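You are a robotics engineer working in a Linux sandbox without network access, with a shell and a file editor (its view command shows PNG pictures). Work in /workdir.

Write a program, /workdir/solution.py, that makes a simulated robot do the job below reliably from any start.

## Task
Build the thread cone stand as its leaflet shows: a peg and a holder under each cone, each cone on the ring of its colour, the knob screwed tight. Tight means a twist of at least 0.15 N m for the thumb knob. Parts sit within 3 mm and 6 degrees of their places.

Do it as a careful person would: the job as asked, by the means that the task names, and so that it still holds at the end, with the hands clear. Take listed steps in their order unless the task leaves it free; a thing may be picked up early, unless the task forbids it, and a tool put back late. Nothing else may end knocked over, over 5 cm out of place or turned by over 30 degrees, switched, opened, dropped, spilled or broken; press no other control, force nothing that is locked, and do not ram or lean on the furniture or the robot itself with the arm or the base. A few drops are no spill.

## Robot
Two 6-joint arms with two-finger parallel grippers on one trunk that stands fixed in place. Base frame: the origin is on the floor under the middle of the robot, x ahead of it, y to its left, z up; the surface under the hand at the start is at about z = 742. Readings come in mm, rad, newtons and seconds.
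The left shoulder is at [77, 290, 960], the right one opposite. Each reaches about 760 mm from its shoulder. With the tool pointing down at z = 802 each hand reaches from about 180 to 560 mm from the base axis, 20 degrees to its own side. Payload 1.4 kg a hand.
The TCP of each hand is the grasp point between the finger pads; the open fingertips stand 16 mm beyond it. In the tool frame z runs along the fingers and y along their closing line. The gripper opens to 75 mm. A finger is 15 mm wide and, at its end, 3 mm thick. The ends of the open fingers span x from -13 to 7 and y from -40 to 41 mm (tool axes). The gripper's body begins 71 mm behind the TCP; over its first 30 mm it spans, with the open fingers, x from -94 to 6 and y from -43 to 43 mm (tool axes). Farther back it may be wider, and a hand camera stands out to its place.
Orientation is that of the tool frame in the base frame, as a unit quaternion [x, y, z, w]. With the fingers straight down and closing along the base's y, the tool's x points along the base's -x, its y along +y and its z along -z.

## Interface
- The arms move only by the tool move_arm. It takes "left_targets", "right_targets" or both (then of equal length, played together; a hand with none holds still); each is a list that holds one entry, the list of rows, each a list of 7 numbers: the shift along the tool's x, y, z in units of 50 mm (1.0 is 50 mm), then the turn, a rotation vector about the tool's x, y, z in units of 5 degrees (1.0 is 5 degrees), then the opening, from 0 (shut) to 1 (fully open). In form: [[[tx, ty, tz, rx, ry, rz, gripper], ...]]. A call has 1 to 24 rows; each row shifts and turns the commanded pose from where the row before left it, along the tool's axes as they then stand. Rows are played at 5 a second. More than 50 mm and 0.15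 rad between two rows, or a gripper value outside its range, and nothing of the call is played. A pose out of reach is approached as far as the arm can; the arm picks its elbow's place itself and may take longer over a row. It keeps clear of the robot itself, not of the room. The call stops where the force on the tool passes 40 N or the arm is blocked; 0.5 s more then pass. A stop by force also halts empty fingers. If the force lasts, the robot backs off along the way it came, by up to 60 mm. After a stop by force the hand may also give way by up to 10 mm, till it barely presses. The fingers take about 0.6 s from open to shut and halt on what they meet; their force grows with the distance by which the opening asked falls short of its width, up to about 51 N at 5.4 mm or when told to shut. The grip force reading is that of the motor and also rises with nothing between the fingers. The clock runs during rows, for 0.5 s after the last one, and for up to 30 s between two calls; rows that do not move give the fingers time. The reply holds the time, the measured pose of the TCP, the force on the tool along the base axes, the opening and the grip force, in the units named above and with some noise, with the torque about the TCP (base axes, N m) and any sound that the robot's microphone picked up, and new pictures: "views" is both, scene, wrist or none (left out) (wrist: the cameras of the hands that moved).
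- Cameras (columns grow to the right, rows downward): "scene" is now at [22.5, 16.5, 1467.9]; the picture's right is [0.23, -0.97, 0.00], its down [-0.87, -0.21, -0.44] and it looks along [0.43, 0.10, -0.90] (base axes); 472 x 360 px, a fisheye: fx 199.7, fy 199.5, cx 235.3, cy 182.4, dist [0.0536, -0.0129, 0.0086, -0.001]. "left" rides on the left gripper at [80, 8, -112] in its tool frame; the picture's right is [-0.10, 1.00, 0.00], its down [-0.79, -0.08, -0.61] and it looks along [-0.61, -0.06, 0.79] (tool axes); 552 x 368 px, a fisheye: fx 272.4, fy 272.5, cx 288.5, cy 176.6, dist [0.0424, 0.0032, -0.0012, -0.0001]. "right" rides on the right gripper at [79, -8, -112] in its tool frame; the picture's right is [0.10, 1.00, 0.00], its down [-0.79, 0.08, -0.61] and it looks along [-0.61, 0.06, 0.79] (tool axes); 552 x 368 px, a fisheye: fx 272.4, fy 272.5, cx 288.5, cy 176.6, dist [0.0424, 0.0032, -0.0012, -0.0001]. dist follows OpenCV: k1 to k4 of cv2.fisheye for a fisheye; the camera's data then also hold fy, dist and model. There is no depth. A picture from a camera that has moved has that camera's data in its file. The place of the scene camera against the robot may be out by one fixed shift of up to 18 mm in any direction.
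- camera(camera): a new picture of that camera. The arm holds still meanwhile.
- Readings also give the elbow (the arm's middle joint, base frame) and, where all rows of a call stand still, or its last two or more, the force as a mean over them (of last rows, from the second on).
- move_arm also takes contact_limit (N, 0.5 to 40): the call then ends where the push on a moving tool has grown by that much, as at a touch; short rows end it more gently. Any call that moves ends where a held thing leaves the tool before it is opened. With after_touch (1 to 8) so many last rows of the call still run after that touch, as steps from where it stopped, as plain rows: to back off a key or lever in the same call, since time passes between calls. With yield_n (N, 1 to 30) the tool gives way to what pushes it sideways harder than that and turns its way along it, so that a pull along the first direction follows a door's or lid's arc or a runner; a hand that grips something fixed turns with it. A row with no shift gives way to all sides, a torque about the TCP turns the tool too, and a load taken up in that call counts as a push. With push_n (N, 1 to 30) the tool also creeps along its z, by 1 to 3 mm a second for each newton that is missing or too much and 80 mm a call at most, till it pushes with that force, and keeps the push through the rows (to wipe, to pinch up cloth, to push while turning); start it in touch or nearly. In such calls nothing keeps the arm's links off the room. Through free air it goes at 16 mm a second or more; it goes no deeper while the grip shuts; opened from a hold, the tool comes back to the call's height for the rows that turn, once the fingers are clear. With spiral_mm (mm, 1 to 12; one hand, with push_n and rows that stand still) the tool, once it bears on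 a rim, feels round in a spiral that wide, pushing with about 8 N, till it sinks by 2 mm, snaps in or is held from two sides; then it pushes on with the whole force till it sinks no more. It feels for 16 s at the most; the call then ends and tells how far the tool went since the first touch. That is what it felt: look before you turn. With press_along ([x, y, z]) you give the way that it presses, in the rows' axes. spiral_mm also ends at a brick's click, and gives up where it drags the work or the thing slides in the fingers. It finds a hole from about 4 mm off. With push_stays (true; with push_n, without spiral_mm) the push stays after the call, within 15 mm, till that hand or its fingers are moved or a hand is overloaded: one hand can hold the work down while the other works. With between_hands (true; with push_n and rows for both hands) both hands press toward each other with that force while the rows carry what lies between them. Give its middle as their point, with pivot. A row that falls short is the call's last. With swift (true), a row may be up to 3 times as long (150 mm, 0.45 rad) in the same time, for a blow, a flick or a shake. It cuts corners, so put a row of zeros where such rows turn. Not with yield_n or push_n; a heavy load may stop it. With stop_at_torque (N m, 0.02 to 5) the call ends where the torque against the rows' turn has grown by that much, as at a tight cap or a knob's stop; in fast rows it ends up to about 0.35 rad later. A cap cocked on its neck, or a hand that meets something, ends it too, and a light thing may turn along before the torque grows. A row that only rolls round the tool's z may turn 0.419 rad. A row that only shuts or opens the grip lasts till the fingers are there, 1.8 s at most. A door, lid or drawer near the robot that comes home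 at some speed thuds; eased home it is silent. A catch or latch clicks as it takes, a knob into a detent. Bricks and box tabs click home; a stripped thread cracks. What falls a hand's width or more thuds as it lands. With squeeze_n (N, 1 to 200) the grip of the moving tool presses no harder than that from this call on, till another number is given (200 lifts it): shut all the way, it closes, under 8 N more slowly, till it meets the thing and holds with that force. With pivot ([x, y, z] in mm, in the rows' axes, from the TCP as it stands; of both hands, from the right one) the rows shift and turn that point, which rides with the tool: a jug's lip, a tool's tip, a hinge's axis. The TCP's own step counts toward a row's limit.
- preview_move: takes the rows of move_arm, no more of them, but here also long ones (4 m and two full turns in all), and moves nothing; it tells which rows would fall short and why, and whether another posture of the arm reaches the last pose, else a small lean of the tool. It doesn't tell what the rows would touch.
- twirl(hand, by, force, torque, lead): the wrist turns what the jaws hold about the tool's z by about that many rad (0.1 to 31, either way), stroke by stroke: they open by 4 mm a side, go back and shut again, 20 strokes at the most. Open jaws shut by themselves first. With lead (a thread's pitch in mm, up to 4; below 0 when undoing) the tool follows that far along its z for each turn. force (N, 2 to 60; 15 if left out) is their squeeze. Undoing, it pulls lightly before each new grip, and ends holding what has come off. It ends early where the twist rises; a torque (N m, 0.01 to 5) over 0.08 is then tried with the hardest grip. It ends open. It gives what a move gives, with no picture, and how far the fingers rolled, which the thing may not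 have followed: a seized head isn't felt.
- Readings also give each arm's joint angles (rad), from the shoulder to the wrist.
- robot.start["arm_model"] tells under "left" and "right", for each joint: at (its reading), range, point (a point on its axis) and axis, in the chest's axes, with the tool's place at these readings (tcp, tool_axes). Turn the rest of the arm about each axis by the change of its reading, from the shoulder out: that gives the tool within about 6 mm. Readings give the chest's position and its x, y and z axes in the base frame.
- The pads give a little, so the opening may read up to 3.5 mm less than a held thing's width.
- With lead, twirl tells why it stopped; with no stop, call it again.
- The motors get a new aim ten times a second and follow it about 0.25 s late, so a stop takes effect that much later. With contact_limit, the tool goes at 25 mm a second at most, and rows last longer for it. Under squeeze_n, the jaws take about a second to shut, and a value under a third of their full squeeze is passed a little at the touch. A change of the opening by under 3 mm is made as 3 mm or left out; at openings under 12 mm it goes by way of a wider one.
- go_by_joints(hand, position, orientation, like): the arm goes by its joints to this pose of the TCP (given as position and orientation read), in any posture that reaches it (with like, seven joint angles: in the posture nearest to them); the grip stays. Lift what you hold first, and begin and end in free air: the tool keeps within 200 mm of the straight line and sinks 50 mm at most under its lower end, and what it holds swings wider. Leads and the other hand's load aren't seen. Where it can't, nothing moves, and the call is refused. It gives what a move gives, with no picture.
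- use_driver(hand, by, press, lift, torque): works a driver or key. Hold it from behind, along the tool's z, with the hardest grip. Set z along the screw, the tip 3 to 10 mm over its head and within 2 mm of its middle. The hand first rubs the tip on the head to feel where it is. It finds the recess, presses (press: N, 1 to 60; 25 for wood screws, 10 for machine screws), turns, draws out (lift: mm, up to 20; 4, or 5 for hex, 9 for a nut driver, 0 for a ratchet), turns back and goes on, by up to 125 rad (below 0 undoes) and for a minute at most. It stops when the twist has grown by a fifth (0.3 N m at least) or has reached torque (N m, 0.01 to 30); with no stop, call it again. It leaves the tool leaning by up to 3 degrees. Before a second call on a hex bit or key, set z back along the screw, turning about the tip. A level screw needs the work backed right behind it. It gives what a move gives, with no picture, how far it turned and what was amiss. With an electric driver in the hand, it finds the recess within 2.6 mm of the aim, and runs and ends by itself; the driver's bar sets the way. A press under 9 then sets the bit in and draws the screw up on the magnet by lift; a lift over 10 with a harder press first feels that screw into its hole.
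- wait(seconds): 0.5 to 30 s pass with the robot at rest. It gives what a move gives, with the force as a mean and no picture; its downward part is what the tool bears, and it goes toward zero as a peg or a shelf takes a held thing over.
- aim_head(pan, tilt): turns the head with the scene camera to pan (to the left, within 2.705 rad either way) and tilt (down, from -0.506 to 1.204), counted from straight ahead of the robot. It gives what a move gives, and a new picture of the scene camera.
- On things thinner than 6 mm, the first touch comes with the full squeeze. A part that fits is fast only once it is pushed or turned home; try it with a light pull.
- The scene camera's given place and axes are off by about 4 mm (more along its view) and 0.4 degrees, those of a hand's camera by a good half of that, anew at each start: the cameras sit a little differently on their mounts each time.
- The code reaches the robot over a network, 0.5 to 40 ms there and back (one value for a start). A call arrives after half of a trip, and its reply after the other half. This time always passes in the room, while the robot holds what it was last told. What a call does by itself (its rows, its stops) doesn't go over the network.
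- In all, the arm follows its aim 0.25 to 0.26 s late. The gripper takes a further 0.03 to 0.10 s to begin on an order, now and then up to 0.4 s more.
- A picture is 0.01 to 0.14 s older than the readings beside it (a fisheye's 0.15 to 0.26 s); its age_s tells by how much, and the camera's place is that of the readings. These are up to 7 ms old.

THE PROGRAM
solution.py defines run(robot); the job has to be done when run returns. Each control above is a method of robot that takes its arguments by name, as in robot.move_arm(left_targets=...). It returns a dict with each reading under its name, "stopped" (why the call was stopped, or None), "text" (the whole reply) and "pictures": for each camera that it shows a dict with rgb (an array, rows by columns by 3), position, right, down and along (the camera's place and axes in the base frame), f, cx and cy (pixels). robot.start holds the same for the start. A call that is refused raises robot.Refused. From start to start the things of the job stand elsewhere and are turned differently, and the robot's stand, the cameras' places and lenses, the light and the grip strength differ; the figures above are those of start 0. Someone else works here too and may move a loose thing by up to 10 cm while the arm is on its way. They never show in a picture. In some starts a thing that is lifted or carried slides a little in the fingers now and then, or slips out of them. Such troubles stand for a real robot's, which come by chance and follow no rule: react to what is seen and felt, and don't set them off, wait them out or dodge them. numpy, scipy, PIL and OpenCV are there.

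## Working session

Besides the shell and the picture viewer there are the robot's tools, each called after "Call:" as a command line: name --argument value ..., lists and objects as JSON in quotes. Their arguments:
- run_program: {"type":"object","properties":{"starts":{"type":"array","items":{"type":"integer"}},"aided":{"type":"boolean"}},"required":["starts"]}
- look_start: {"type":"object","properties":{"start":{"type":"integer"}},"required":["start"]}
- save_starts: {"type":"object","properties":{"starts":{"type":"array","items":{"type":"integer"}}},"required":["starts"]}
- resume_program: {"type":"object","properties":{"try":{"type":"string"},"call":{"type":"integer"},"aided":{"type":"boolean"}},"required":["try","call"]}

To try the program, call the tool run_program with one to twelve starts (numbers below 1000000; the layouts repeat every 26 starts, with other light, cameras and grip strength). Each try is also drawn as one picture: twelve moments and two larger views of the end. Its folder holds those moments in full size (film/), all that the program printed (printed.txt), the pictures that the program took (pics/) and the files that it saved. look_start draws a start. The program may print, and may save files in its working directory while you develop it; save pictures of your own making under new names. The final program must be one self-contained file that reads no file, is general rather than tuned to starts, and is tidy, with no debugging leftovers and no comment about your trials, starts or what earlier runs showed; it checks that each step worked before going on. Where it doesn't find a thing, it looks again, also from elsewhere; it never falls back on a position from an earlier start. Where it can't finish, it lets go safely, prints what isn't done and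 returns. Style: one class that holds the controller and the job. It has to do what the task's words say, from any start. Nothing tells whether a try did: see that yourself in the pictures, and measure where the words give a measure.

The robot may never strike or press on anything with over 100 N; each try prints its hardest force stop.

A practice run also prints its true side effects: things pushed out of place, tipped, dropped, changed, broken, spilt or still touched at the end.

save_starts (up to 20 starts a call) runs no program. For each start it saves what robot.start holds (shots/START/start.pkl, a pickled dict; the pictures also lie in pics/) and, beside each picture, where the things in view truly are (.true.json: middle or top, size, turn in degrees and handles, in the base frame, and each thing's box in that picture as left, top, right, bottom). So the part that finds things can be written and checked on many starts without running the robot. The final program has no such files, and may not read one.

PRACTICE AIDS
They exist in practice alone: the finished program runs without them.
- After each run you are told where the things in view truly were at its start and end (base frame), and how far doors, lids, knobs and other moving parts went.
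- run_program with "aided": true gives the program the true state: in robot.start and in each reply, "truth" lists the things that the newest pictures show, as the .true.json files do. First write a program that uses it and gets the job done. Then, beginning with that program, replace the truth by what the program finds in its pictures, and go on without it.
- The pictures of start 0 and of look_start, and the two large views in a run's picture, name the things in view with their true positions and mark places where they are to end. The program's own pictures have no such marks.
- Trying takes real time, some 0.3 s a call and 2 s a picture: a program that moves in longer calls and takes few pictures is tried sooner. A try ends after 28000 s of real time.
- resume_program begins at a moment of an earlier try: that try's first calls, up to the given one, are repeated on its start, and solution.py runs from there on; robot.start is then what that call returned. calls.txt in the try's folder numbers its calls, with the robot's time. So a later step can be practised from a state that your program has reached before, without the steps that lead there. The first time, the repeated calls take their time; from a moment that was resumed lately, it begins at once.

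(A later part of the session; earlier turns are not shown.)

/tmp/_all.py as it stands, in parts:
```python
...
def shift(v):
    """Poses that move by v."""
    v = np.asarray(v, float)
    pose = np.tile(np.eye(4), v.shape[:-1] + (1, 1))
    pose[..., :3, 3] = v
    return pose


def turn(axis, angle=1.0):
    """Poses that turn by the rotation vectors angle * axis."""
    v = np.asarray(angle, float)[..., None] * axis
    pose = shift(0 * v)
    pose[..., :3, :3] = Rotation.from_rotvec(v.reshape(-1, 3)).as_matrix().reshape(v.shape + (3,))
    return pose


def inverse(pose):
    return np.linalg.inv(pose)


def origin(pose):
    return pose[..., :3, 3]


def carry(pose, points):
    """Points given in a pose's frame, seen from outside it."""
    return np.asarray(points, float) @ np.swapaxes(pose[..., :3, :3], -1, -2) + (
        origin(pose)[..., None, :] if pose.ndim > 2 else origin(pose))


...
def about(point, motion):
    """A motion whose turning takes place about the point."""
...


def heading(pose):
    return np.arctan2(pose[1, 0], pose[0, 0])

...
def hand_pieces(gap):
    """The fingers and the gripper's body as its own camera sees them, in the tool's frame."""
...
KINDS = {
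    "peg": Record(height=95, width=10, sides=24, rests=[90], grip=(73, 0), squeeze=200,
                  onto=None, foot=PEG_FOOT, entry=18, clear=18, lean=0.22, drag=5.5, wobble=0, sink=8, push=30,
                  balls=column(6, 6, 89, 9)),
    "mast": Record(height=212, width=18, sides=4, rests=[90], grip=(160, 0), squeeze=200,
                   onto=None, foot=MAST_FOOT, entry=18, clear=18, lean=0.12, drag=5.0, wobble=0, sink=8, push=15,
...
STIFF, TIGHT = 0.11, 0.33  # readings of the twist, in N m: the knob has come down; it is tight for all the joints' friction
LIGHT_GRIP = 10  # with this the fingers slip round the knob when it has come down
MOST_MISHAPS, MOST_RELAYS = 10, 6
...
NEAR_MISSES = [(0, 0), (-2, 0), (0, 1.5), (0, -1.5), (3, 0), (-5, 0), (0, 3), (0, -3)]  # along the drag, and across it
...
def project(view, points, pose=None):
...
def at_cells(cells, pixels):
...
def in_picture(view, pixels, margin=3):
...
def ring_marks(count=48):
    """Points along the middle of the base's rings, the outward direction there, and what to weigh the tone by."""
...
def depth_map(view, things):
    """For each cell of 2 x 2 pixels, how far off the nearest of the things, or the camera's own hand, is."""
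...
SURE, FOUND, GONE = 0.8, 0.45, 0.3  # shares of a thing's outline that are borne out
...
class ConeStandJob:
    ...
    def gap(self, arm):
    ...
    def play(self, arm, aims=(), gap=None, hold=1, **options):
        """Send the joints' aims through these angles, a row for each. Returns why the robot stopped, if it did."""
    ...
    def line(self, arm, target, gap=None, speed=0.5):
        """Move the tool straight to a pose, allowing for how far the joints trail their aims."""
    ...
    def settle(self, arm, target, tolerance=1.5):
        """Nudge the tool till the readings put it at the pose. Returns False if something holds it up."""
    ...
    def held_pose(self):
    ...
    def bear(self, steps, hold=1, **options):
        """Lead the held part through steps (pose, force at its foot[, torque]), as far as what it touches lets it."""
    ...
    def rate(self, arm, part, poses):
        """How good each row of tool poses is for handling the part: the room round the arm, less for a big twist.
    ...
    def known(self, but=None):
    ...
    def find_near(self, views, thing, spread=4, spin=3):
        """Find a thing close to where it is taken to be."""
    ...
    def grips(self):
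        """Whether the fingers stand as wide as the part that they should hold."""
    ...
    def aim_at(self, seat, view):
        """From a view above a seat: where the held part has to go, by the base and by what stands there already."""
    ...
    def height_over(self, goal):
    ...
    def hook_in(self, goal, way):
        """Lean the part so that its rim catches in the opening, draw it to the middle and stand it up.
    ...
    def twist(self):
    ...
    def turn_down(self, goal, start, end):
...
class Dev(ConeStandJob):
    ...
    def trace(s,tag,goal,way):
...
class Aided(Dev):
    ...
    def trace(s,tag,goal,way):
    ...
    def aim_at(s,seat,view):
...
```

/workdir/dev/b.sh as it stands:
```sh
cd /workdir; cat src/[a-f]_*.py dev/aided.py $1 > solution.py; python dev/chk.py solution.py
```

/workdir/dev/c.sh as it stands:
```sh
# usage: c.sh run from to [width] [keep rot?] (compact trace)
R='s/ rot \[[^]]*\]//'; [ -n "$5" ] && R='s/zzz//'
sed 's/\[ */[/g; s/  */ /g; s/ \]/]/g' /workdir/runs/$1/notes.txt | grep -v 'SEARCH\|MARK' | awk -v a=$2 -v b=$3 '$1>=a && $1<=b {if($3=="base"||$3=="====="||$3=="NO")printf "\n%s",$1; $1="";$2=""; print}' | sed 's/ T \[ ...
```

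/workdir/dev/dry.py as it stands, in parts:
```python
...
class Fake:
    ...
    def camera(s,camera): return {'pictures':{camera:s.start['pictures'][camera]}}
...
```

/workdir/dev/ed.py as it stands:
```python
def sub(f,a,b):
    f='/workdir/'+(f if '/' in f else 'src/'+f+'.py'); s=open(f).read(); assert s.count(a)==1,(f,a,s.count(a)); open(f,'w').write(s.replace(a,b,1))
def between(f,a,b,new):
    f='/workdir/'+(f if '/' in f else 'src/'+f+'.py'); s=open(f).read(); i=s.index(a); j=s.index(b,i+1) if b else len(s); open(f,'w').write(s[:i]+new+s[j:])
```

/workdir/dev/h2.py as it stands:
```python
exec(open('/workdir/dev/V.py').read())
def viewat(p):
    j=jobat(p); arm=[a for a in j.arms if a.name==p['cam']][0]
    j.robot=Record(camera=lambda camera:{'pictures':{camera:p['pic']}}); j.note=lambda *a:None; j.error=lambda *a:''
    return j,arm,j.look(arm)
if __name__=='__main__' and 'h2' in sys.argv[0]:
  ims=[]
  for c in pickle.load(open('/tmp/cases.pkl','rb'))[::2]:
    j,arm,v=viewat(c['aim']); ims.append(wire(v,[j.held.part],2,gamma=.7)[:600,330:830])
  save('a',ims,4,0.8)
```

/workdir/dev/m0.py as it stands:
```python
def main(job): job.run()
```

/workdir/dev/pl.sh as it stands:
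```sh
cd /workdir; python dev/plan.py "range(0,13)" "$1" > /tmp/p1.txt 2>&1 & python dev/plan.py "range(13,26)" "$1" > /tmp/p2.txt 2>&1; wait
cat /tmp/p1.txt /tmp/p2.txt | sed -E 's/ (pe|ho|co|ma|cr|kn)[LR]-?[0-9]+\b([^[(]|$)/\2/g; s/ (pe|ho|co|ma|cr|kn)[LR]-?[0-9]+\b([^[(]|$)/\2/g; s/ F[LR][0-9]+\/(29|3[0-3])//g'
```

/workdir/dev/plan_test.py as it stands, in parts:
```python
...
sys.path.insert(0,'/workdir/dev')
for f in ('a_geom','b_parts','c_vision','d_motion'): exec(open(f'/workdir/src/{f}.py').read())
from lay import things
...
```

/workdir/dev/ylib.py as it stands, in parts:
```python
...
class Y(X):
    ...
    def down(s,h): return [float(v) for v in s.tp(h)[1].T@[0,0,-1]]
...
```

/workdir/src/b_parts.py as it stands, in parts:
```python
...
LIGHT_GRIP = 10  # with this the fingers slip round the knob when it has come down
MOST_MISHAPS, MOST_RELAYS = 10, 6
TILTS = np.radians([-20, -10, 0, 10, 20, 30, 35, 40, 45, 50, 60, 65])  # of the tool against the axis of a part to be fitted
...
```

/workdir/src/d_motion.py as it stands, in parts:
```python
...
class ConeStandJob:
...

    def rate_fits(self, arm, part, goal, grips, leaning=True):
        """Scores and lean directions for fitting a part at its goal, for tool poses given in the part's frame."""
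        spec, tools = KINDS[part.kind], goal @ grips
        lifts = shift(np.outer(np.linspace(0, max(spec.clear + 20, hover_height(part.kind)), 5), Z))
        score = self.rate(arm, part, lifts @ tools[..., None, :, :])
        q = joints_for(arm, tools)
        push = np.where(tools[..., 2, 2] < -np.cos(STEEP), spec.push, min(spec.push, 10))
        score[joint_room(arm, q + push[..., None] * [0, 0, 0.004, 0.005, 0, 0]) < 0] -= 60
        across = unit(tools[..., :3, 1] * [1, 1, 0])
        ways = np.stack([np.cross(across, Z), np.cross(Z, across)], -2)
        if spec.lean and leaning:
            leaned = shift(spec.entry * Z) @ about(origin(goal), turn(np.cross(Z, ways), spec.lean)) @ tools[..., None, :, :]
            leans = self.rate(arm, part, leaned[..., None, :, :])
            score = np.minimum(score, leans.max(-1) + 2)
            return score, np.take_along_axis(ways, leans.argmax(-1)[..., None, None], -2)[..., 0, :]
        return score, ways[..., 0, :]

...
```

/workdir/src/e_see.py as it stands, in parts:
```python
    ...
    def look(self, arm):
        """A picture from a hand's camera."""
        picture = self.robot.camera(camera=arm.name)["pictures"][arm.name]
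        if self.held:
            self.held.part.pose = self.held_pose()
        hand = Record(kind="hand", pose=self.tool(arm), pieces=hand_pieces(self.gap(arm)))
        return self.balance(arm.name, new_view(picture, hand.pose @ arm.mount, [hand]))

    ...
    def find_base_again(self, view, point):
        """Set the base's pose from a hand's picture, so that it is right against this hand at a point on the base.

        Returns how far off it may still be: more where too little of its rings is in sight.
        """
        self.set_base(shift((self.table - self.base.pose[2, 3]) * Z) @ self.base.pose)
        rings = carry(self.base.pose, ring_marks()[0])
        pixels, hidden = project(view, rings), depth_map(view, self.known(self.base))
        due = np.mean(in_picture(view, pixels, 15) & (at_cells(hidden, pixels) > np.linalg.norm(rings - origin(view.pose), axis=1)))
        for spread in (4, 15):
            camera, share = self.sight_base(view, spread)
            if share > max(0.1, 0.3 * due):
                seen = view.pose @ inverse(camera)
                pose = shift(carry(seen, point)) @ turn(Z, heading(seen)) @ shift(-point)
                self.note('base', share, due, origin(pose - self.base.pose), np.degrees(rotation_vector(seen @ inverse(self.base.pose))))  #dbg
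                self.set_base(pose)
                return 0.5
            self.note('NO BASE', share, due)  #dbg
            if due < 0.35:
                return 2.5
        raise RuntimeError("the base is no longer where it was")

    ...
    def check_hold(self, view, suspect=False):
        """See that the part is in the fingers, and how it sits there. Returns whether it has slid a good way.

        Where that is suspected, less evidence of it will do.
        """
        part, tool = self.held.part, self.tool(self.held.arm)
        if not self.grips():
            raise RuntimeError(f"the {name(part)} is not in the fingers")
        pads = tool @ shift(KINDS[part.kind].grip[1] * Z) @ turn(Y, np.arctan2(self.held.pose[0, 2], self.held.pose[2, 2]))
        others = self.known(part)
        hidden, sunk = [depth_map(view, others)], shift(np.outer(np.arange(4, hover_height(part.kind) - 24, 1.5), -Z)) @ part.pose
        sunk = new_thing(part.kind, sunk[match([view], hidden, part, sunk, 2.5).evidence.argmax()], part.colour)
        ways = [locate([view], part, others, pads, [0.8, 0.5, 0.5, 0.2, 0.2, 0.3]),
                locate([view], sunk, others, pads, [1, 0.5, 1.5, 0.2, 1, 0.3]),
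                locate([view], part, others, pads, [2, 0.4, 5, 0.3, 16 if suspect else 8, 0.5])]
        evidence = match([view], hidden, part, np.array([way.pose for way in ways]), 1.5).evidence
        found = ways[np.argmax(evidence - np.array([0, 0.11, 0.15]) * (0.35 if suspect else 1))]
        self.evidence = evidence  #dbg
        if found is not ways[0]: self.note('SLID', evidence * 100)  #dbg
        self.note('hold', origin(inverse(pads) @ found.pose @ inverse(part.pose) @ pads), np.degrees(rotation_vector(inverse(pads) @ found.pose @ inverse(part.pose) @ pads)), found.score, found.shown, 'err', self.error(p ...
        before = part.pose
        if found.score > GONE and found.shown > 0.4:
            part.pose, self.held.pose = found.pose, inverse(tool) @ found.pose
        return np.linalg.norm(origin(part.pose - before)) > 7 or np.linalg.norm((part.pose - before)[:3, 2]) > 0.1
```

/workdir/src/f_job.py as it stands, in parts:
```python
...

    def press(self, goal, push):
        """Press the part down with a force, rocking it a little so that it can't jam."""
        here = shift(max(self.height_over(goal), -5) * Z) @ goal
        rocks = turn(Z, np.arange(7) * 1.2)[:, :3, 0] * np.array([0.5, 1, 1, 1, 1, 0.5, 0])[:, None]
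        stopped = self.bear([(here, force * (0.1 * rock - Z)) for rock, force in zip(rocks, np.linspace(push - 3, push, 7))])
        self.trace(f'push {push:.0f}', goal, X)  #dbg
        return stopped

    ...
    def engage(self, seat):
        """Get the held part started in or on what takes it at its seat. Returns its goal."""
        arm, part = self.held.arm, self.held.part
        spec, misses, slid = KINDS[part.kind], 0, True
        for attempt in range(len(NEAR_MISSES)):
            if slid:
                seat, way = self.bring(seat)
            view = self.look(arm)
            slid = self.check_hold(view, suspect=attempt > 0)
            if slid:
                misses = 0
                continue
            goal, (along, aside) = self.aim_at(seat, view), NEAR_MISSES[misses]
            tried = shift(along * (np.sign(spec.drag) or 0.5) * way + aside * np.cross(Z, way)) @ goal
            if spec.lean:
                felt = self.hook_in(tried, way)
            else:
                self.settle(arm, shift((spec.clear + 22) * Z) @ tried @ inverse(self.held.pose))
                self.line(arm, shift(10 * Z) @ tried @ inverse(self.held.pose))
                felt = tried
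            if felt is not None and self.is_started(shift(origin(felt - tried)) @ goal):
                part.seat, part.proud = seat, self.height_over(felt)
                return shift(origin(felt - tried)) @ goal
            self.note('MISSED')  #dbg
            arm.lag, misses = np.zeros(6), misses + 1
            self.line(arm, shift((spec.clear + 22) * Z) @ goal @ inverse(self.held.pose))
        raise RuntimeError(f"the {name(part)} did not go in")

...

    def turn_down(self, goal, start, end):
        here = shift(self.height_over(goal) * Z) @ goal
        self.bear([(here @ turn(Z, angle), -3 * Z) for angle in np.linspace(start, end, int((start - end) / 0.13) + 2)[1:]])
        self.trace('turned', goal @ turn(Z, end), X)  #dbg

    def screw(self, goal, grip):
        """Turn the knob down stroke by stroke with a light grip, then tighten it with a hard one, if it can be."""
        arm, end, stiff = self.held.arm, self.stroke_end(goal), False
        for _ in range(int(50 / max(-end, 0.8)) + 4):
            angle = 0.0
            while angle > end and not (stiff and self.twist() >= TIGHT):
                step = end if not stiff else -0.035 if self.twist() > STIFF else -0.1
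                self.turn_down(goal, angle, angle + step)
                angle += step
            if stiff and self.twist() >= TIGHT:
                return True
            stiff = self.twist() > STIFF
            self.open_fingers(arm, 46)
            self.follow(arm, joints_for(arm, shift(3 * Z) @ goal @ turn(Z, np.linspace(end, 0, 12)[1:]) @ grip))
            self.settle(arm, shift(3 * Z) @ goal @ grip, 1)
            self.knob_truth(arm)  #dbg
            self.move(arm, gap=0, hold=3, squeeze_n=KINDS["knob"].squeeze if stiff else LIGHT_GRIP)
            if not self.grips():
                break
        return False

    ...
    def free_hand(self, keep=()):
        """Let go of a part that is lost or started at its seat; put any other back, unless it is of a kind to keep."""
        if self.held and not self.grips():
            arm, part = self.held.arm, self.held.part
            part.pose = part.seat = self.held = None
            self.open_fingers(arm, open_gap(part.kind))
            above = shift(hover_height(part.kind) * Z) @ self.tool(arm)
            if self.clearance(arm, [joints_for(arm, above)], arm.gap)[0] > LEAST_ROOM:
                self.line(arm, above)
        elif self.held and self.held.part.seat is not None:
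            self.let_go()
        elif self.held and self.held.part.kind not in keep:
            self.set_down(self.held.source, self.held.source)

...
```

View /workdir/v/a.png

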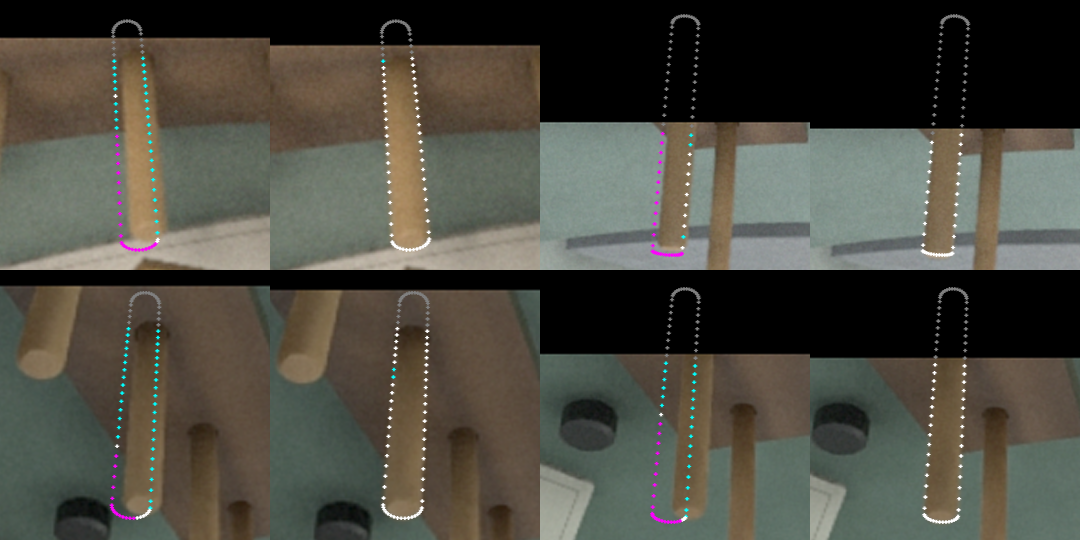

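```bash
cd /workdir; cat > /tmp/e.py <<'E'
exec(open('/workdir/dev/ed.py').read())
sub('e_see','pieces=hand_pieces(self.gap(arm)))','pieces=hand_pieces(self.gap(arm) + 7 * (self.gap(arm) < 20)))')
sub('e_see','''"""A picture from a hand's camera."""''','''"""A picture from a hand's camera. The sides of a held rod show against the fingers, so these count as open."""''')
sub('e_see','[2, 0.4, 5, 0.3, 16 if suspect else 8, 0.5]','[2, 0.4, 2.5, 0.3, 16 if suspect else 8, 0.5]')
sub('e_see','np.array([0, 0.11, 0.15]) * (0.35 if suspect else 1)','([0, 0.04, 0.05] if suspect else [0, 0.11, 0.2])')
between('e_see','        rings = carry(self.base.pose, ring_marks()[0])','        for spread in (4, 15)','''        points, outward, _ = ring_marks()
        rings = carry(self.base.pose, [points - 6.5 * outward, points + 6.5 * outward])
        pixels, hidden = project(view, rings), depth_map(view, self.known(self.base))
        in_sight = at_cells(hidden, pixels) > np.linalg.norm(rings - origin(view.pose), axis=-1)
        due = (in_sight & in_picture(view, pixels, 10)).all(0).mean()
''')
sub('e_see','''            if due < 0.35:
                return 2.5
''','''            if due < 0.35 or spread > 4 and self.find_near([view], self.base).score > FOUND:
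                return 2.5
''')
sub('f_job','''        if self.held and not self.grips():
''','''        if self.held:
            self.play(self.held.arm, hold=4)
        if self.held and not self.grips():
''')
sub('f_job','''            if stiff and self.twist() >= TIGHT:
                return True
''','''            if stiff and self.twist() >= TIGHT:
                self.turn_down(goal, angle, heading(inverse(goal) @ self.held_pose()) + MAST_PLAY, squeeze_n=LIGHT_GRIP / 3)
                return True
''')
between('f_job','    def turn_down(','        self.trace(\'turned\'','''    def turn_down(self, goal, start, end, **options):
        here, steps = shift(self.height_over(goal) * Z) @ goal, int(max(start - end, 0) / 0.13) + 2
        self.bear([(here @ turn(Z, angle), -3 * Z) for angle in np.linspace(start, end, steps)[1:]], **options)
''')
sub('b_parts','MOST_MISHAPS, MOST_RELAYS','MAST_PLAY = 0.04  # tightening the knob turns the mast this far in its socket\nMOST_MISHAPS, MOST_RELAYS')
E
python /tmp/e.py; python dev/p8.py peg 0 > /tmp/a.txt & python dev/p5.py mast; wait; cat /tmp/a.txt; sh dev/c.sh 034_start104 364 402 100 | tail -n +3 | sed 's/drag [0-9.]* //g' | cut -c1-520;
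```

```text
  033_start104 181 [-1.6 -0.8 21.5] [  0.1   0.2 -25.9] [26.2 44.9 30.8]
mast 38 err 50/85/100 [0.7 1.1 1.3 1.2] [1.6 4.1 4.1 3.1] [ 2.8 12.1 27.5 28. ] ev 15/50/100 [-0.4 14.2 15.8 17.2] [-0.  19.3 20.8 23.4] [16.3 32.8 36.5 42.3]
0.0 149 false ev 50/90/97/100 [-0.4  0.7  1.9 12.7] [ 0.1  1.7  6.6 15.6] [59.1 61.4 61.8 62.7]
 err [2.  1.9 1.8 2.1 1.8 1.9] [ 8.  14.   4.4  7.7  3.9  6.6] ev [ 9.4 11.3  7.   5.9 13.5 11.3] [16.7 18.5  9.8 13.3 16.1 17.9]
364 ===== green cone right 60.00 35.96 [729.2 -77.4 742] green; inspect [-0.4 0.8 3.6] 0.64 0.57 err [-1.8 -2.2 3.4] tilt 0/0; gripped [-0.4 -0.5 -0.6] 43.40 19.10; hold [-1.1 0.3 1] [-0 -0 -0] 0.85 0.86 err [-2.2 -1.9 5] tilt 1.8/2 -> [-3.3 -1.9 6] tilt 1.8/2 ga; bring green cone 28.84 [-0.4 0.9 0]; hold [-0.3 0 0] [-0 0 0] 0.85 0.87 err [-6 1.9 1.7] tilt 1/0 -> [-5.9 1.6 1.7] tilt 1/0 gap 43.40;
379 NO BASE 0.00 0.00; push 6 [1.4 4.3 27.5] F [0 -0.7 7.9]; push 9 [1.7 5.7 26.9] F [1.3 -0.2 10.6]; MISSED; hold [-1.1 0 0.3] [1.4 0.1 -0] 0.84 0.87 err [-5.1 0.9 2.1] tilt 1/3 -> [-5.3 -0.4 2.4] tilt 2.3/3;
386 NO BASE 0.00 0.00; push 6 [2.6 4.8 27.1] F [1.7 0 9.9]; push 9 [2 5.4 27] F [-0.9 -0.8 10.2]; MISSED; hold [-0.3 -0.1 0.2] [1 0.1 -0] 0.85 0.87 err [-5.1 1.1 1.8] tilt 0.8/2 -> [-5.2 0.6 2.1] tilt 1.8;
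392 NO BASE 0.00 0.00; slid [-2 -0.9 1.2] F [0.8 0.1 1.7]; push 10 [-3 -0.3 -0.2] F [-2.2 -1.9 9.2]; eased [-3.9 2.3 1] F [0.5 0 1.4];
402 NO BASE 0.06 0.04; VERIFY green cone 0.00 [-2.4 -0.1 1.5] 0.86 0.87 true [-0 0.7 0] tilt 0 base [362 84 755] -97;
402 ===== red cone right -20.00 39.43 [535.8 -231.3 742] red;
```

```bash
cd /workdir; cat > /tmp/e.py <<'E'
exec(open('/workdir/dev/ed.py').read())
sub('d_motion','''    def rate_fits(''','''    def rate_leans(self, arm, part, goal, tools, ways):
        """Scores for leaning a part in these ways over its goal, at which the tool would have these poses."""
        spec = KINDS[part.kind]
        leaned = about(origin(goal), turn(np.cross(Z, ways), spec.lean)) @ tools[..., None, :, :]
        return self.rate(arm, part, shift(np.outer([spec.entry, spec.clear + 12], Z)) @ leaned[..., None, :, :])

    def rate_fits(''')
sub('d_motion','''            leaned = shift(spec.entry * Z) @ about(origin(goal), turn(np.cross(Z, ways), spec.lean)) @ tools[..., None, :, :]
            leans = self.rate(arm, part, leaned[..., None, :, :])
''','''            leans = self.rate_leans(arm, part, goal, tools, ways)
''')
between('f_job','            goal, (along, aside) = self.aim_at','            if felt is not None and','''            goal, (along, aside) = self.aim_at(seat, view), NEAR_MISSES[misses]
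            if spec.lean:
                reverse = misses % 2 and self.rate_leans(arm, part, goal, goal @ inverse(self.held.pose), [-way])[0] > 0
                lean = -way if reverse else way
                tried = shift(along * np.sign(spec.drag) * lean + aside * np.cross(Z, way)) @ goal
                felt = self.hook_in(tried, lean)
            else:
                tried = shift(1.5 * along * way + 2.5 * aside * np.cross(Z, way)) @ goal
                felt = self.lower_onto(tried)
''')
sub('f_job','''    def press(self''','''    def lower_onto(self, goal):
        """Lower the part straight over its peg. Returns the goal; None if the part was held up on its way down."""
        spec, arm, tool = KINDS[self.held.part.kind], self.held.arm, goal @ inverse(self.held.pose)
        self.settle(arm, shift((spec.clear + 22) * Z) @ tool)
        self.line(arm, shift((spec.entry + 10) * Z) @ tool)
        if not self.settle(arm, shift((spec.entry + 7) * Z) @ tool):
            return None
        self.line(arm, shift(12 * Z) @ tool, speed=0.3)
        return goal

    def press(self''')
E
python /tmp/e.py; sh dev/b.sh dev/m0.py; sed -i 's/^cat \/tmp.*/cat \/tmp\/p1.txt \/tmp\/p2.txt | python -c "import sys,re; print(*[chr(32).join(w for w in l.split() if not re.fullmatch(r\x27..[LR]-?[0-9]+(.1[0-9].)?|F[LR].*\/([2-9][0-9]|1..)\x27,w)) for l in sys.stdin],sep=\x27; \x27)"/' dev/pl.sh; sh dev/pl.sh pass
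```

```text
unused edge_marks
unused time
0; 1 hoL50(7) RELAY-gre0; 2 RELAY-red0; 3; 4 RELAY-blu0; 5 RELAY-hol0(8) peL50(9); 6 peL50(9); 7 RELAY-kno0(12); 8 RELAY-blu0; 9 hoL50(7); 10; 11 RELAY-hol0(12); 12 hoR45[-57]; 13; 14 peL50(9); 15 peL-10(7); 16; 17; 18 RELAY-gre0; 19; 20; 21; 22; 23; 24 hoR50(7); 25
```

Call:
run_program --starts '[115,118,120,121,122,124]' --aided true

```text
start 115: the program ran to its end; ended at 1203 s after 617 calls; force stops 0; side effects: none; picture: runs/035_start115/film.png
truly, at the start (base frame, mm): cone stand base middle [361.0, 4.0, 753.0], turned -100.0 degrees; spool peg middle [479.0, 349.0, 793.0], turned -93.0 degrees; cone holder middle [199.0, -25.0, 754.0], turned -135.0 degrees; red thread cone middle [414.0, -310.0, 797.0], turned -95.0 degrees; spool peg middle [477.0, 299.0, 793.0], turned -93.0 degrees; cone holder middle [378.0, 456.0, 754.0], turned 133.0 degrees; yellow thread cone middle [419.0, -182.0, 797.0], turned -81.0 degrees; spool peg middle [475.0, 249.0, 793.0], turned -93.0 degrees; cone holder middle [508.0, -90.0, 754.0], turned -33.0 degrees; green thread cone middle [326.0, -207.0, 797.0], turned -96.0 degrees; spool peg middle [473.0, 199.0, 793.0], turned -93.0 degrees; cone holder middle [253.0, 391.0, 754.0], turned -140.0 degrees; blue thread cone middle [516.0, -307.0, 797.0], turned -15.0 degrees; square mast middle [470.0, 149.0, 852.0], turned -93.0 degrees; thread guide cross middle [205.0, -199.0, 749.0], turned -7.0 degrees; thumb knob middle [388.0, 278.0, 749.0], turned 45.0 degrees
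truly, at the end (base frame, mm): cone stand base middle [361.0, 4.0, 753.0], turned -100.0 degrees; cone holder middle [301.0, -38.0, 780.0], turned -15.0 degrees; red thread cone middle [342.0, -199.0, 764.0], turned -147.0 degrees; spool peg middle [300.0, -38.0, 795.0], turned -146.0 degrees; cone holder middle [318.0, 65.0, 780.0], turned 47.0 degrees; yellow thread cone middle [422.0, -174.0, 797.0], turned -77.0 degrees; spool peg middle [318.0, 65.0, 795.0], turned -111.0 degrees; green thread cone middle [402.0, -57.0, 823.0], turned -124.0 degrees; blue thread cone middle [420.0, 46.0, 823.0], turned 54.0 degrees; square mast middle [360.0, 4.0, 854.0], turned -100.0 degrees; thread guide cross middle [205.0, -199.0, 749.0], turned -7.0 degrees; thumb knob middle [388.0, 278.0, 749.0], turned 45.0 degrees
Looking again, because the right arm was stopped: stopped in row 6 (right hand): the held thing left the tool; the commanded pose is now the measured one.
Looking again, because the red cone is no longer where it was.
Looking again, because the red cone is no longer where it was.
Looking again, because the red cone is no longer where it was.
Looking again, because the red cone is no longer where it was.
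Looking again, because the red cone is no longer where it was.
Looking again, because the red cone is no longer where it was.
Looking again, because the red cone is no longer where it was.
Looking again, because the red cone is no longer where it was.
Looking again, because the red cone is no longer where it was.
Not in place: red cone, yellow cone, cross, knob

start 118: the program ran to its end; ended at 1148 s after 628 calls; force stops 1, the hardest at 49 N; side effects: none; picture: runs/035_start118/film.png
truly, at the start (base frame, mm): cone stand base middle [335.0, -109.0, 748.0], turned -5.0 degrees; spool peg middle [541.0, 122.0, 789.0], turned -100.0 degrees; cone holder middle [616.0, 16.0, 749.0], turned 108.0 degrees; red thread cone middle [420.0, -330.0, 792.0], turned -15.0 degrees; spool peg middle [532.0, 73.0, 789.0], turned -100.0 degrees; cone holder middle [386.0, 276.0, 749.0], turned 107.0 degrees; yellow thread cone middle [375.0, -445.0, 792.0], turned -89.0 degrees; spool peg middle [524.0, 23.0, 789.0], turned -100.0 degrees; cone holder middle [432.0, 160.0, 749.0], turned -154.0 degrees; green thread cone middle [466.0, -508.0, 792.0], turned 82.0 degrees; spool peg middle [515.0, -26.0, 789.0], turned -100.0 degrees; cone holder middle [483.0, -232.0, 749.0], turned -48.0 degrees; blue thread cone middle [583.0, -333.0, 792.0], turned 83.0 degrees; square mast middle [507.0, -75.0, 847.0], turned -100.0 degrees; thread guide cross middle [260.0, -352.0, 744.0], turned 16.0 degrees; thumb knob middle [330.0, 213.0, 745.0], turned -4.0 degrees
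truly, at the end (base frame, mm): cone stand base middle [335.0, -111.0, 748.0], turned 0.0 degrees; spool peg middle [283.0, -164.0, 791.0], turned -133.0 degrees; cone holder middle [283.0, -58.0, 775.0], turned 71.0 degrees; red thread cone middle [283.0, -163.0, 818.0], turned 32.0 degrees; spool peg middle [388.0, -163.0, 791.0], turned -121.0 degrees; cone holder middle [387.0, -58.0, 775.0], turned -1.0 degrees; yellow thread cone middle [388.0, -162.0, 818.0], turned -59.0 degrees; spool peg middle [386.0, -58.0, 791.0], turned -59.0 degrees; green thread cone middle [388.0, -58.0, 818.0], turned 119.0 degrees; spool peg middle [282.0, -59.0, 792.0], turned -80.0 degrees; cone holder middle [388.0, -162.0, 775.0], turned -49.0 degrees; blue thread cone middle [283.0, -58.0, 818.0], turned -79.0 degrees; square mast middle [335.0, -111.0, 849.0], turned -91.0 degrees; thread guide cross middle [335.0, -111.0, 937.0], turned 89.0 degrees; thumb knob middle [335.0, -111.0, 956.0], turned 45.0 degrees
The stand is built.

start 120: the program ran to its end; ended at 1258 s after 708 calls; force stops 0; side effects: none; picture: runs/035_start120/film.png
truly, at the start (base frame, mm): cone stand base middle [447.0, 59.0, 745.0], turned -82.0 degrees; spool peg middle [486.0, 421.0, 785.0], turned -83.0 degrees; cone holder middle [293.0, 22.0, 746.0], turned 62.0 degrees; red thread cone middle [581.0, -252.0, 789.0], turned 11.0 degrees; spool peg middle [493.0, 372.0, 785.0], turned -83.0 degrees; cone holder middle [428.0, 223.0, 746.0], turned 61.0 degrees; yellow thread cone middle [312.0, -103.0, 789.0], turned 133.0 degrees; spool peg middle [499.0, 322.0, 785.0], turned -83.0 degrees; cone holder middle [258.0, 333.0, 746.0], turned 88.0 degrees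; green thread cone middle [704.0, -228.0, 789.0], turned 108.0 degrees; spool peg middle [505.0, 273.0, 785.0], turned -83.0 degrees; cone holder middle [312.0, 250.0, 746.0], turned -72.0 degrees; blue thread cone middle [589.0, -85.0, 789.0], turned -31.0 degrees; square mast middle [512.0, 223.0, 844.0], turned -83.0 degrees; thread guide cross middle [447.0, -297.0, 741.0], turned -164.0 degrees; thumb knob middle [560.0, 436.0, 741.0], turned -115.0 degrees
truly, at the end (base frame, mm): cone stand base middle [444.0, 63.0, 745.0], turned -80.0 degrees; red thread cone middle [383.0, 104.0, 815.0], turned -6.0 degrees; yellow thread cone middle [401.0, 3.0, 815.0], turned 144.0 degrees; green thread cone middle [505.0, 19.0, 815.0], turned -143.0 degrees; blue thread cone middle [486.0, 124.0, 815.0], turned -94.0 degrees; square mast middle [444.0, 62.0, 846.0], turned -80.0 degrees; thread guide cross middle [444.0, 62.0, 934.0], turned -170.0 degrees; thumb knob middle [444.0, 62.0, 952.0], turned -129.0 degrees
The stand is built.

start 121: the program ran to its end; ended at 1071 s after 597 calls; force stops 0; side effects: none; picture: runs/035_start121/film.png
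truly, at the start (base frame, mm): cone stand base middle [451.0, 32.0, 750.0], turned 168.0 degrees; spool peg middle [642.0, 389.0, 790.0], turned -120.0 degrees; cone holder middle [334.0, 297.0, 751.0], turned 50.0 degrees; red thread cone middle [429.0, -287.0, 794.0], turned 36.0 degrees; spool peg middle [617.0, 346.0, 790.0], turned -120.0 degrees; cone holder middle [438.0, 319.0, 751.0], turned -112.0 degrees; yellow thread cone middle [438.0, -169.0, 794.0], turned -142.0 degrees; spool peg middle [592.0, 302.0, 790.0], turned -120.0 degrees; cone holder middle [609.0, 8.0, 751.0], turned 1.0 degrees; green thread cone middle [571.0, -169.0, 794.0], turned -74.0 degrees; spool peg middle [568.0, 259.0, 790.0], turned -120.0 degrees; cone holder middle [371.0, 199.0, 751.0], turned 104.0 degrees; blue thread cone middle [273.0, -47.0, 794.0], turned 20.0 degrees; square mast middle [543.0, 215.0, 849.0], turned -120.0 degrees; thread guide cross middle [296.0, -216.0, 746.0], turned 81.0 degrees; thumb knob middle [429.0, 443.0, 746.0], turned -119.0 degrees
truly, at the end (base frame, mm): cone stand base middle [451.0, 32.0, 750.0], turned 168.0 degrees; red thread cone middle [513.0, 74.0, 820.0], turned 12.0 degrees; yellow thread cone middle [410.0, 95.0, 820.0], turned -138.0 degrees; green thread cone middle [388.0, -9.0, 820.0], turned -51.0 degrees; blue thread cone middle [492.0, -30.0, 820.0], turned -157.0 degrees; square mast middle [451.0, 32.0, 851.0], turned -103.0 degrees; thread guide cross middle [451.0, 32.0, 939.0], turned 167.0 degrees; thumb knob middle [451.0, 32.0, 957.0], turned -164.0 degrees
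The stand is built.

start 122: the program ran to its end; ended at 1255 s after 684 calls; force stops 1, the hardest at 50 N; side effects: none; picture: runs/035_start122/film.png
truly, at the start (base frame, mm): cone stand base middle [447.0, 30.0, 761.0], turned 9.0 degrees; spool peg middle [527.0, 393.0, 802.0], turned -90.0 degrees; cone holder middle [306.0, -109.0, 762.0], turned -10.0 degrees; red thread cone middle [633.0, 87.0, 805.0], turned -9.0 degrees; spool peg middle [527.0, 343.0, 802.0], turned -90.0 degrees; cone holder middle [390.0, 213.0, 762.0], turned 108.0 degrees; yellow thread cone middle [628.0, -83.0, 805.0], turned 32.0 degrees; spool peg middle [527.0, 293.0, 802.0], turned -90.0 degrees; cone holder middle [314.0, 313.0, 762.0], turned 166.0 degrees; green thread cone middle [452.0, -348.0, 805.0], turned 88.0 degrees; spool peg middle [527.0, 243.0, 802.0], turned -90.0 degrees; cone holder middle [387.0, 385.0, 762.0], turned 65.0 degrees; blue thread cone middle [694.0, -265.0, 805.0], turned -42.0 degrees; square mast middle [527.0, 193.0, 860.0], turned -90.0 degrees; thread guide cross middle [370.0, -243.0, 757.0], turned -87.0 degrees; thumb knob middle [428.0, 473.0, 758.0], turned -12.0 degrees
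truly, at the end (base frame, mm): cone stand base middle [447.0, 30.0, 761.0], turned 9.0 degrees; red thread cone middle [403.0, -28.0, 831.0], turned 45.0 degrees; yellow thread cone middle [504.0, -13.0, 831.0], turned 114.0 degrees; green thread cone middle [489.0, 91.0, 831.0], turned 80.0 degrees; blue thread cone middle [386.0, 72.0, 831.0], turned -51.0 degrees; square mast middle [446.0, 30.0, 862.0], turned -81.0 degrees; thread guide cross middle [446.0, 30.0, 950.0], turned -82.0 degrees; thumb knob middle [446.0, 30.0, 969.0], turned -47.0 degrees
The stand is built.

start 124: the program ran to its end; ended at 1222 s after 665 calls; force stops 0; side effects: none; picture: runs/035_start124/film.png
truly, at the start (base frame, mm): cone stand base middle [415.0, 27.0, 754.0], turned -92.0 degrees; spool peg middle [502.0, 379.0, 795.0], turned -73.0 degrees; cone holder middle [243.0, -18.0, 755.0], turned -11.0 degrees; red thread cone middle [393.0, -285.0, 798.0], turned -112.0 degrees; spool peg middle [517.0, 331.0, 795.0], turned -73.0 degrees; cone holder middle [272.0, 379.0, 755.0], turned 18.0 degrees; yellow thread cone middle [412.0, -171.0, 798.0], turned 109.0 degrees; spool peg middle [531.0, 283.0, 795.0], turned -73.0 degrees; cone holder middle [360.0, 381.0, 755.0], turned 145.0 degrees; green thread cone middle [592.0, 43.0, 798.0], turned -69.0 degrees; spool peg middle [546.0, 235.0, 795.0], turned -73.0 degrees; cone holder middle [275.0, 226.0, 755.0], turned -55.0 degrees; blue thread cone middle [491.0, -272.0, 798.0], turned 45.0 degrees; square mast middle [560.0, 187.0, 853.0], turned -73.0 degrees; thread guide cross middle [283.0, -192.0, 750.0], turned -96.0 degrees; thumb knob middle [364.0, 183.0, 751.0], turned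 71.0 degrees
truly, at the end (base frame, mm): cone stand base middle [415.0, 27.0, 754.0], turned -92.0 degrees; red thread cone middle [365.0, 81.0, 824.0], turned -83.0 degrees; yellow thread cone middle [361.0, -24.0, 824.0], turned 136.0 degrees; green thread cone middle [466.0, -27.0, 824.0], turned -19.0 degrees; blue thread cone middle [468.0, 79.0, 824.0], turned 22.0 degrees; square mast middle [415.0, 27.0, 855.0], turned -92.0 degrees; thread guide cross middle [415.0, 27.0, 943.0], turned 1.0 degrees; thumb knob middle [415.0, 27.0, 962.0], turned 92.0 degrees
Looking again, because the holder is no longer where it was.
The stand is built.
```

```bash
cd /workdir; python dev/o.py '035*'
```

```text
115 54:RELAY-hol 70:peL0 100:peL50 124:FpeR10 144:peL0 177:peL10 209:maL20 232:hoL45 258:hoR40 282:hoL45 309:hoR45 337:blR20 360:grR10 383:reR10 [391 the right arm was stopped: stopped in row 6 (right hand): th] R:co34 416:reR10(I0.20) [419 the red cone is no longer where it was] R:co34 441:reR10(I0.16) [444 the red cone is no longer where it was] R:co35 465:reR10(I0.20) [468 the red cone is no longer where it was] R:co33 489:reR10(I0.13) [492 the red cone is no longer where it was] R:co33 513:reR10(I0.13) [516 the red cone is no longer where it was] R:co33 537:reR10(I0.14) [540 the red cone is no longer where it was] R:co33 562:reR10(I0.16) [565 the red cone is no longer where it was] R:co33 587:reR10(I0.14) [590 the red cone is no longer where it was] R:co35 612:reR10(I0.19) [615 the red cone is no longer where it was]
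118 54:peL30 89:peR35 126:peL60! 177:FpeR10(V1/6 s0.79) 195:peL20 229:maR30(V-3/0 s0.82) 256:hoL45 286:hoR-10 312:hoL35 346:hoR45 373:yeR0 396:grR10 420:reR35 443:blR-10 468:crR10 496:knR30 528:FknR0
120 54:peL20 87:peL10!! 151:peL10 183:peL50 209:FpeL10(V9/12 s0.91) 226:maL20!(V-5/0 s0.88) 261:hoR45 291:hoL45 317:hoR45 347:hoL45 371:grR60 394:blL60 420:yeR35 443:reR45 468:crR35!!! 515:knL20 544:FknL30(V-8/6 s0.74)
121 53:peL35 78:peL30 113:peL20 146:peL0 180:maL30 206:hoL-20 233:hoR40 263:hoL45 291:hoR45 322:reL60 350:blR-20 375:yeL40 399:grR35 422:crL30 454:knL20 480:FknL30
122 55:peL10 83:peL50 108:FpeR20(V-2/0 s0.89) 130:peL10 162:peL10 195:maL30! 233:hoR-20 262:hoL45 286:hoR45 318:hoL45 350:yeR50 378:reL45 402:blR45 426:RELAY-gre 443:grL60 468:crR30 494:knL30 525:FknL35
124 54:peL20 80:peL50 104:FpeR20 122:peL10 150:peL10(V-2/0 s0.97) 183:maL30! 223:hoL45 245:hoR45 272:hoL45 301:hoR45(I0.00) [305 the holder is no longer where it was] 328:hoL45 353:grR50 378:reL60 404:yeR35 428:blL65 453:crL20 478:knR30! 529:FknL35
```

```bash
cd /workdir; f() { sh dev/c.sh $1 $2 $3 ${4:-110} | tail -n +3 | sed 's/drag [0-9.]* //g; s/TEXT \[.stopped in row [0-9]* ([a-z]* hand): the force on the tool passed its limit/STOP/' | cut -c1-${5:-560}; echo; }; f 035_start122 195 232; f 035_start124 183 222;  f 035_start120 226 260
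```

```text
195 ===== mast left 30.00 42.91 [531.5 196.8 748] None; inspect [0.7 1.6 -1.1] 0.77 0.63 err [1 0.3 -1.6] tilt 0/0; gripped [-0.4 0 -1.2] 17.10 55.40; hold [0 -0 -0.1] [-0.6 0.1 0.1] 0.94 0.83 err [1 -1.1 -1.1] tilt 1.1/1 -> [1 -1.7 -1.2] tilt 1.1/1 gap 17.10; bring mast 31.09 [1 0.2 -0]; hold [0.2 0 0.1] [0.1 0.1 -0.1] 0.88 0.83 err [0.5 -1.1 -1.6] tilt 1/1 -> [0.6 -1 -1.4] tilt 1.1/1 gap 17.10;
205 base 0.41 0.34 [-0.3 -0.8 0.3] [-0 -0 -0.1]; hover [-4.6 -0.4 5.2]; touch [-7.2 3.1 -0.1] F [-1.1 0.9 -1.2]; [9.6 -8.8 -0.1]; upright [8 -6 -0.9]; push 6 [3.8 0.9 18] F [3.4 -2.6 5.3]; push 9 [2.8 -0.7 17.1] F [-3.4 2.3 4.7]; MISSED; hold [0.1 0 -0.1] [0.1 0.1 -0.1] 0.88 0.83 err [1.6 1.4 -1] tilt 1.2/1 -> [1.6 1.6 -1.1] tilt 1.3/1 gap 17.1;
218 base 0.40 0.33 [0.8 1.8 0.6] [-0 -0 0.1]; hover [-4.8 -0 4.1]; touch [0.1 1.7 -2.3] F [-2.8 2.1 1.2]; [0.6 1.9 0.1]; [3.4 2.1 -5.7]; upright [3.5 0.3 -13.1]; push 10 [-0.6 -1.7 0.8] F [0.3 -1 10.4]; push 15 [-0.7 -1.9 1] F [0.2 -0.3 15.7]; eased [-1.1 -1.3 0.5] F [-1.3 2.2 -0.3];

183 ===== mast left 30.00 43.20 [570.9 201.1 748] None; inspect [-2.4 1.8 -1.9] 0.79 0.71 err [-0.6 0.4 -3] tilt 0/0; gripped [-1.4 -0.1 -0.6] 17.00 52.20; hold [0.1 -0 -0.2] [-0 0 0.1] 0.89 0.71 err [0.1 -0.5 -2.8] tilt 1/1 -> [0.2 -0.5 -3] tilt 1/1 gap 17.00; bring mast 31.46 [1 -0 0]; hold [-0 0 -0.5] [0 0.1 -0] 0.90 0.77 err [-0.4 -0.2 -2.7] tilt 0.8/1 -> [-0.5 -0.1 -3.2] tilt 0.9/1 gap 17.;
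193 base 0.36 0.29 [-0.1 0.3 0.1] [-0 0 0]; hover [-3.8 -1 5.6]; touch [-8.7 0.6 -2.2] F [-1.3 0.5 -0.5]; [-0.5 -0.4 -0.2]; [0.5 -0.3 0.2]; [1.4 0.6 0.6]; [1.9 0.8 0.7]; [27.2 -5.6 2.5]; upright [13.3 -2.3 0.3]; push 6 [4.1 1.1 18.4] F [1.8 -1.9 4.5]; push 9 [4.5 1.1 18.5] F [-0.5 0.6 6.4]; MISSED; hold [0.3 -0 0.4] [0.2 0.1 -0.1] 0.89 0.71 err [-0.8 -1.7 -2.6] tilt 0.6/1 -> [-0.5 -1.5 -2.3] tilt 0.8/1 ga;
210 base 0.37 0.28 [-0.4 -1.1 0.2] [-0.1 0 -0.1]; hover [-5.3 1.6 6.2]; touch [0.6 -1.1 -5.1] F [1.4 -1.4 1.1]; [1 0.4 -4.9]; upright [0.9 -1.7 -10.6]; push 10 [1 -0 1.4] F [1 0 5.7]; push 15 [0.2 -0.4 1.5] F [0.2 0.7 14.5]; eased [1.1 1.7 0.6] F [-2.3 1.8 -0.8];

226 ===== mast left 20.00 43.96 [517.7 215.8 748] None; inspect [-7.7 0.9 -5.1] 0.84 0.79 err [-6.9 2.4 -6.1] tilt 0/0; gripped [1.2 1 1.8] 17.20 49.90; hold [0.8 0.7 0.2] [0.3 0.1 -0.1] 0.75 1.00 err [-7.5 0.5 -5.6] tilt 0.5/0 -> [-6.9 1.6 -5.5] tilt 0.5/0 gap; bring mast 31.48 [1 0.2 -0]; hold [-0.9 -0.1 0.3] [0.1 0.5 -0.1] 0.88 1.00 err [-6.6 1.5 -5.5] tilt 0.6/1 -> [-7.9 1.2 -5.2] tilt 1.1/1 g;
237 base 0.42 0.43 [-0.1 2.3 0.4] [0 0 0.1]; hover [-5 -0.2 5.1]; touch [-6.2 2.1 -3.3] F [1 0 3.3]; [10.7 -13.2 -1.4]; upright [11.4 -14.3 -1.8]; push 6 [9.2 -7.8 16.1] F [1.8 -1.2 7.7]; push 9 [8.9 -6.9 16.1] F [-3.6 2.2 5.4]; pull [7.1 -4.9 20.1] F [1.7 -0.6 -2.5]; MISSED; hold [0.6 -0.1 0.5] [-0.1 0.1 -0.1] 0.84 1.00 err [-8.9 -2.1 -5.1] tilt 0.6/0 -> [-8.4 -2.2 -4.6] tilt 0.6/0;
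248 base 0.46 0.42 [-0.6 -1.1 0.2] [0 0 -0.1]; hover [-5.3 -0.2 5.3]; touch [3.1 -4.5 -4.8] F [-1.4 0 0.3]; [10 0.1 -3.5]; upright [9.9 -2.8 -11.7]; push 10 [-8.2 0.4 -1.1] F [-1.1 0.1 5.4]; push 15 [-8 -0 -0.4] F [-1.1 0.9 12.9]; eased [-9.2 -0.2 -1.2] F [-1.8 1.3 -0.2];
```

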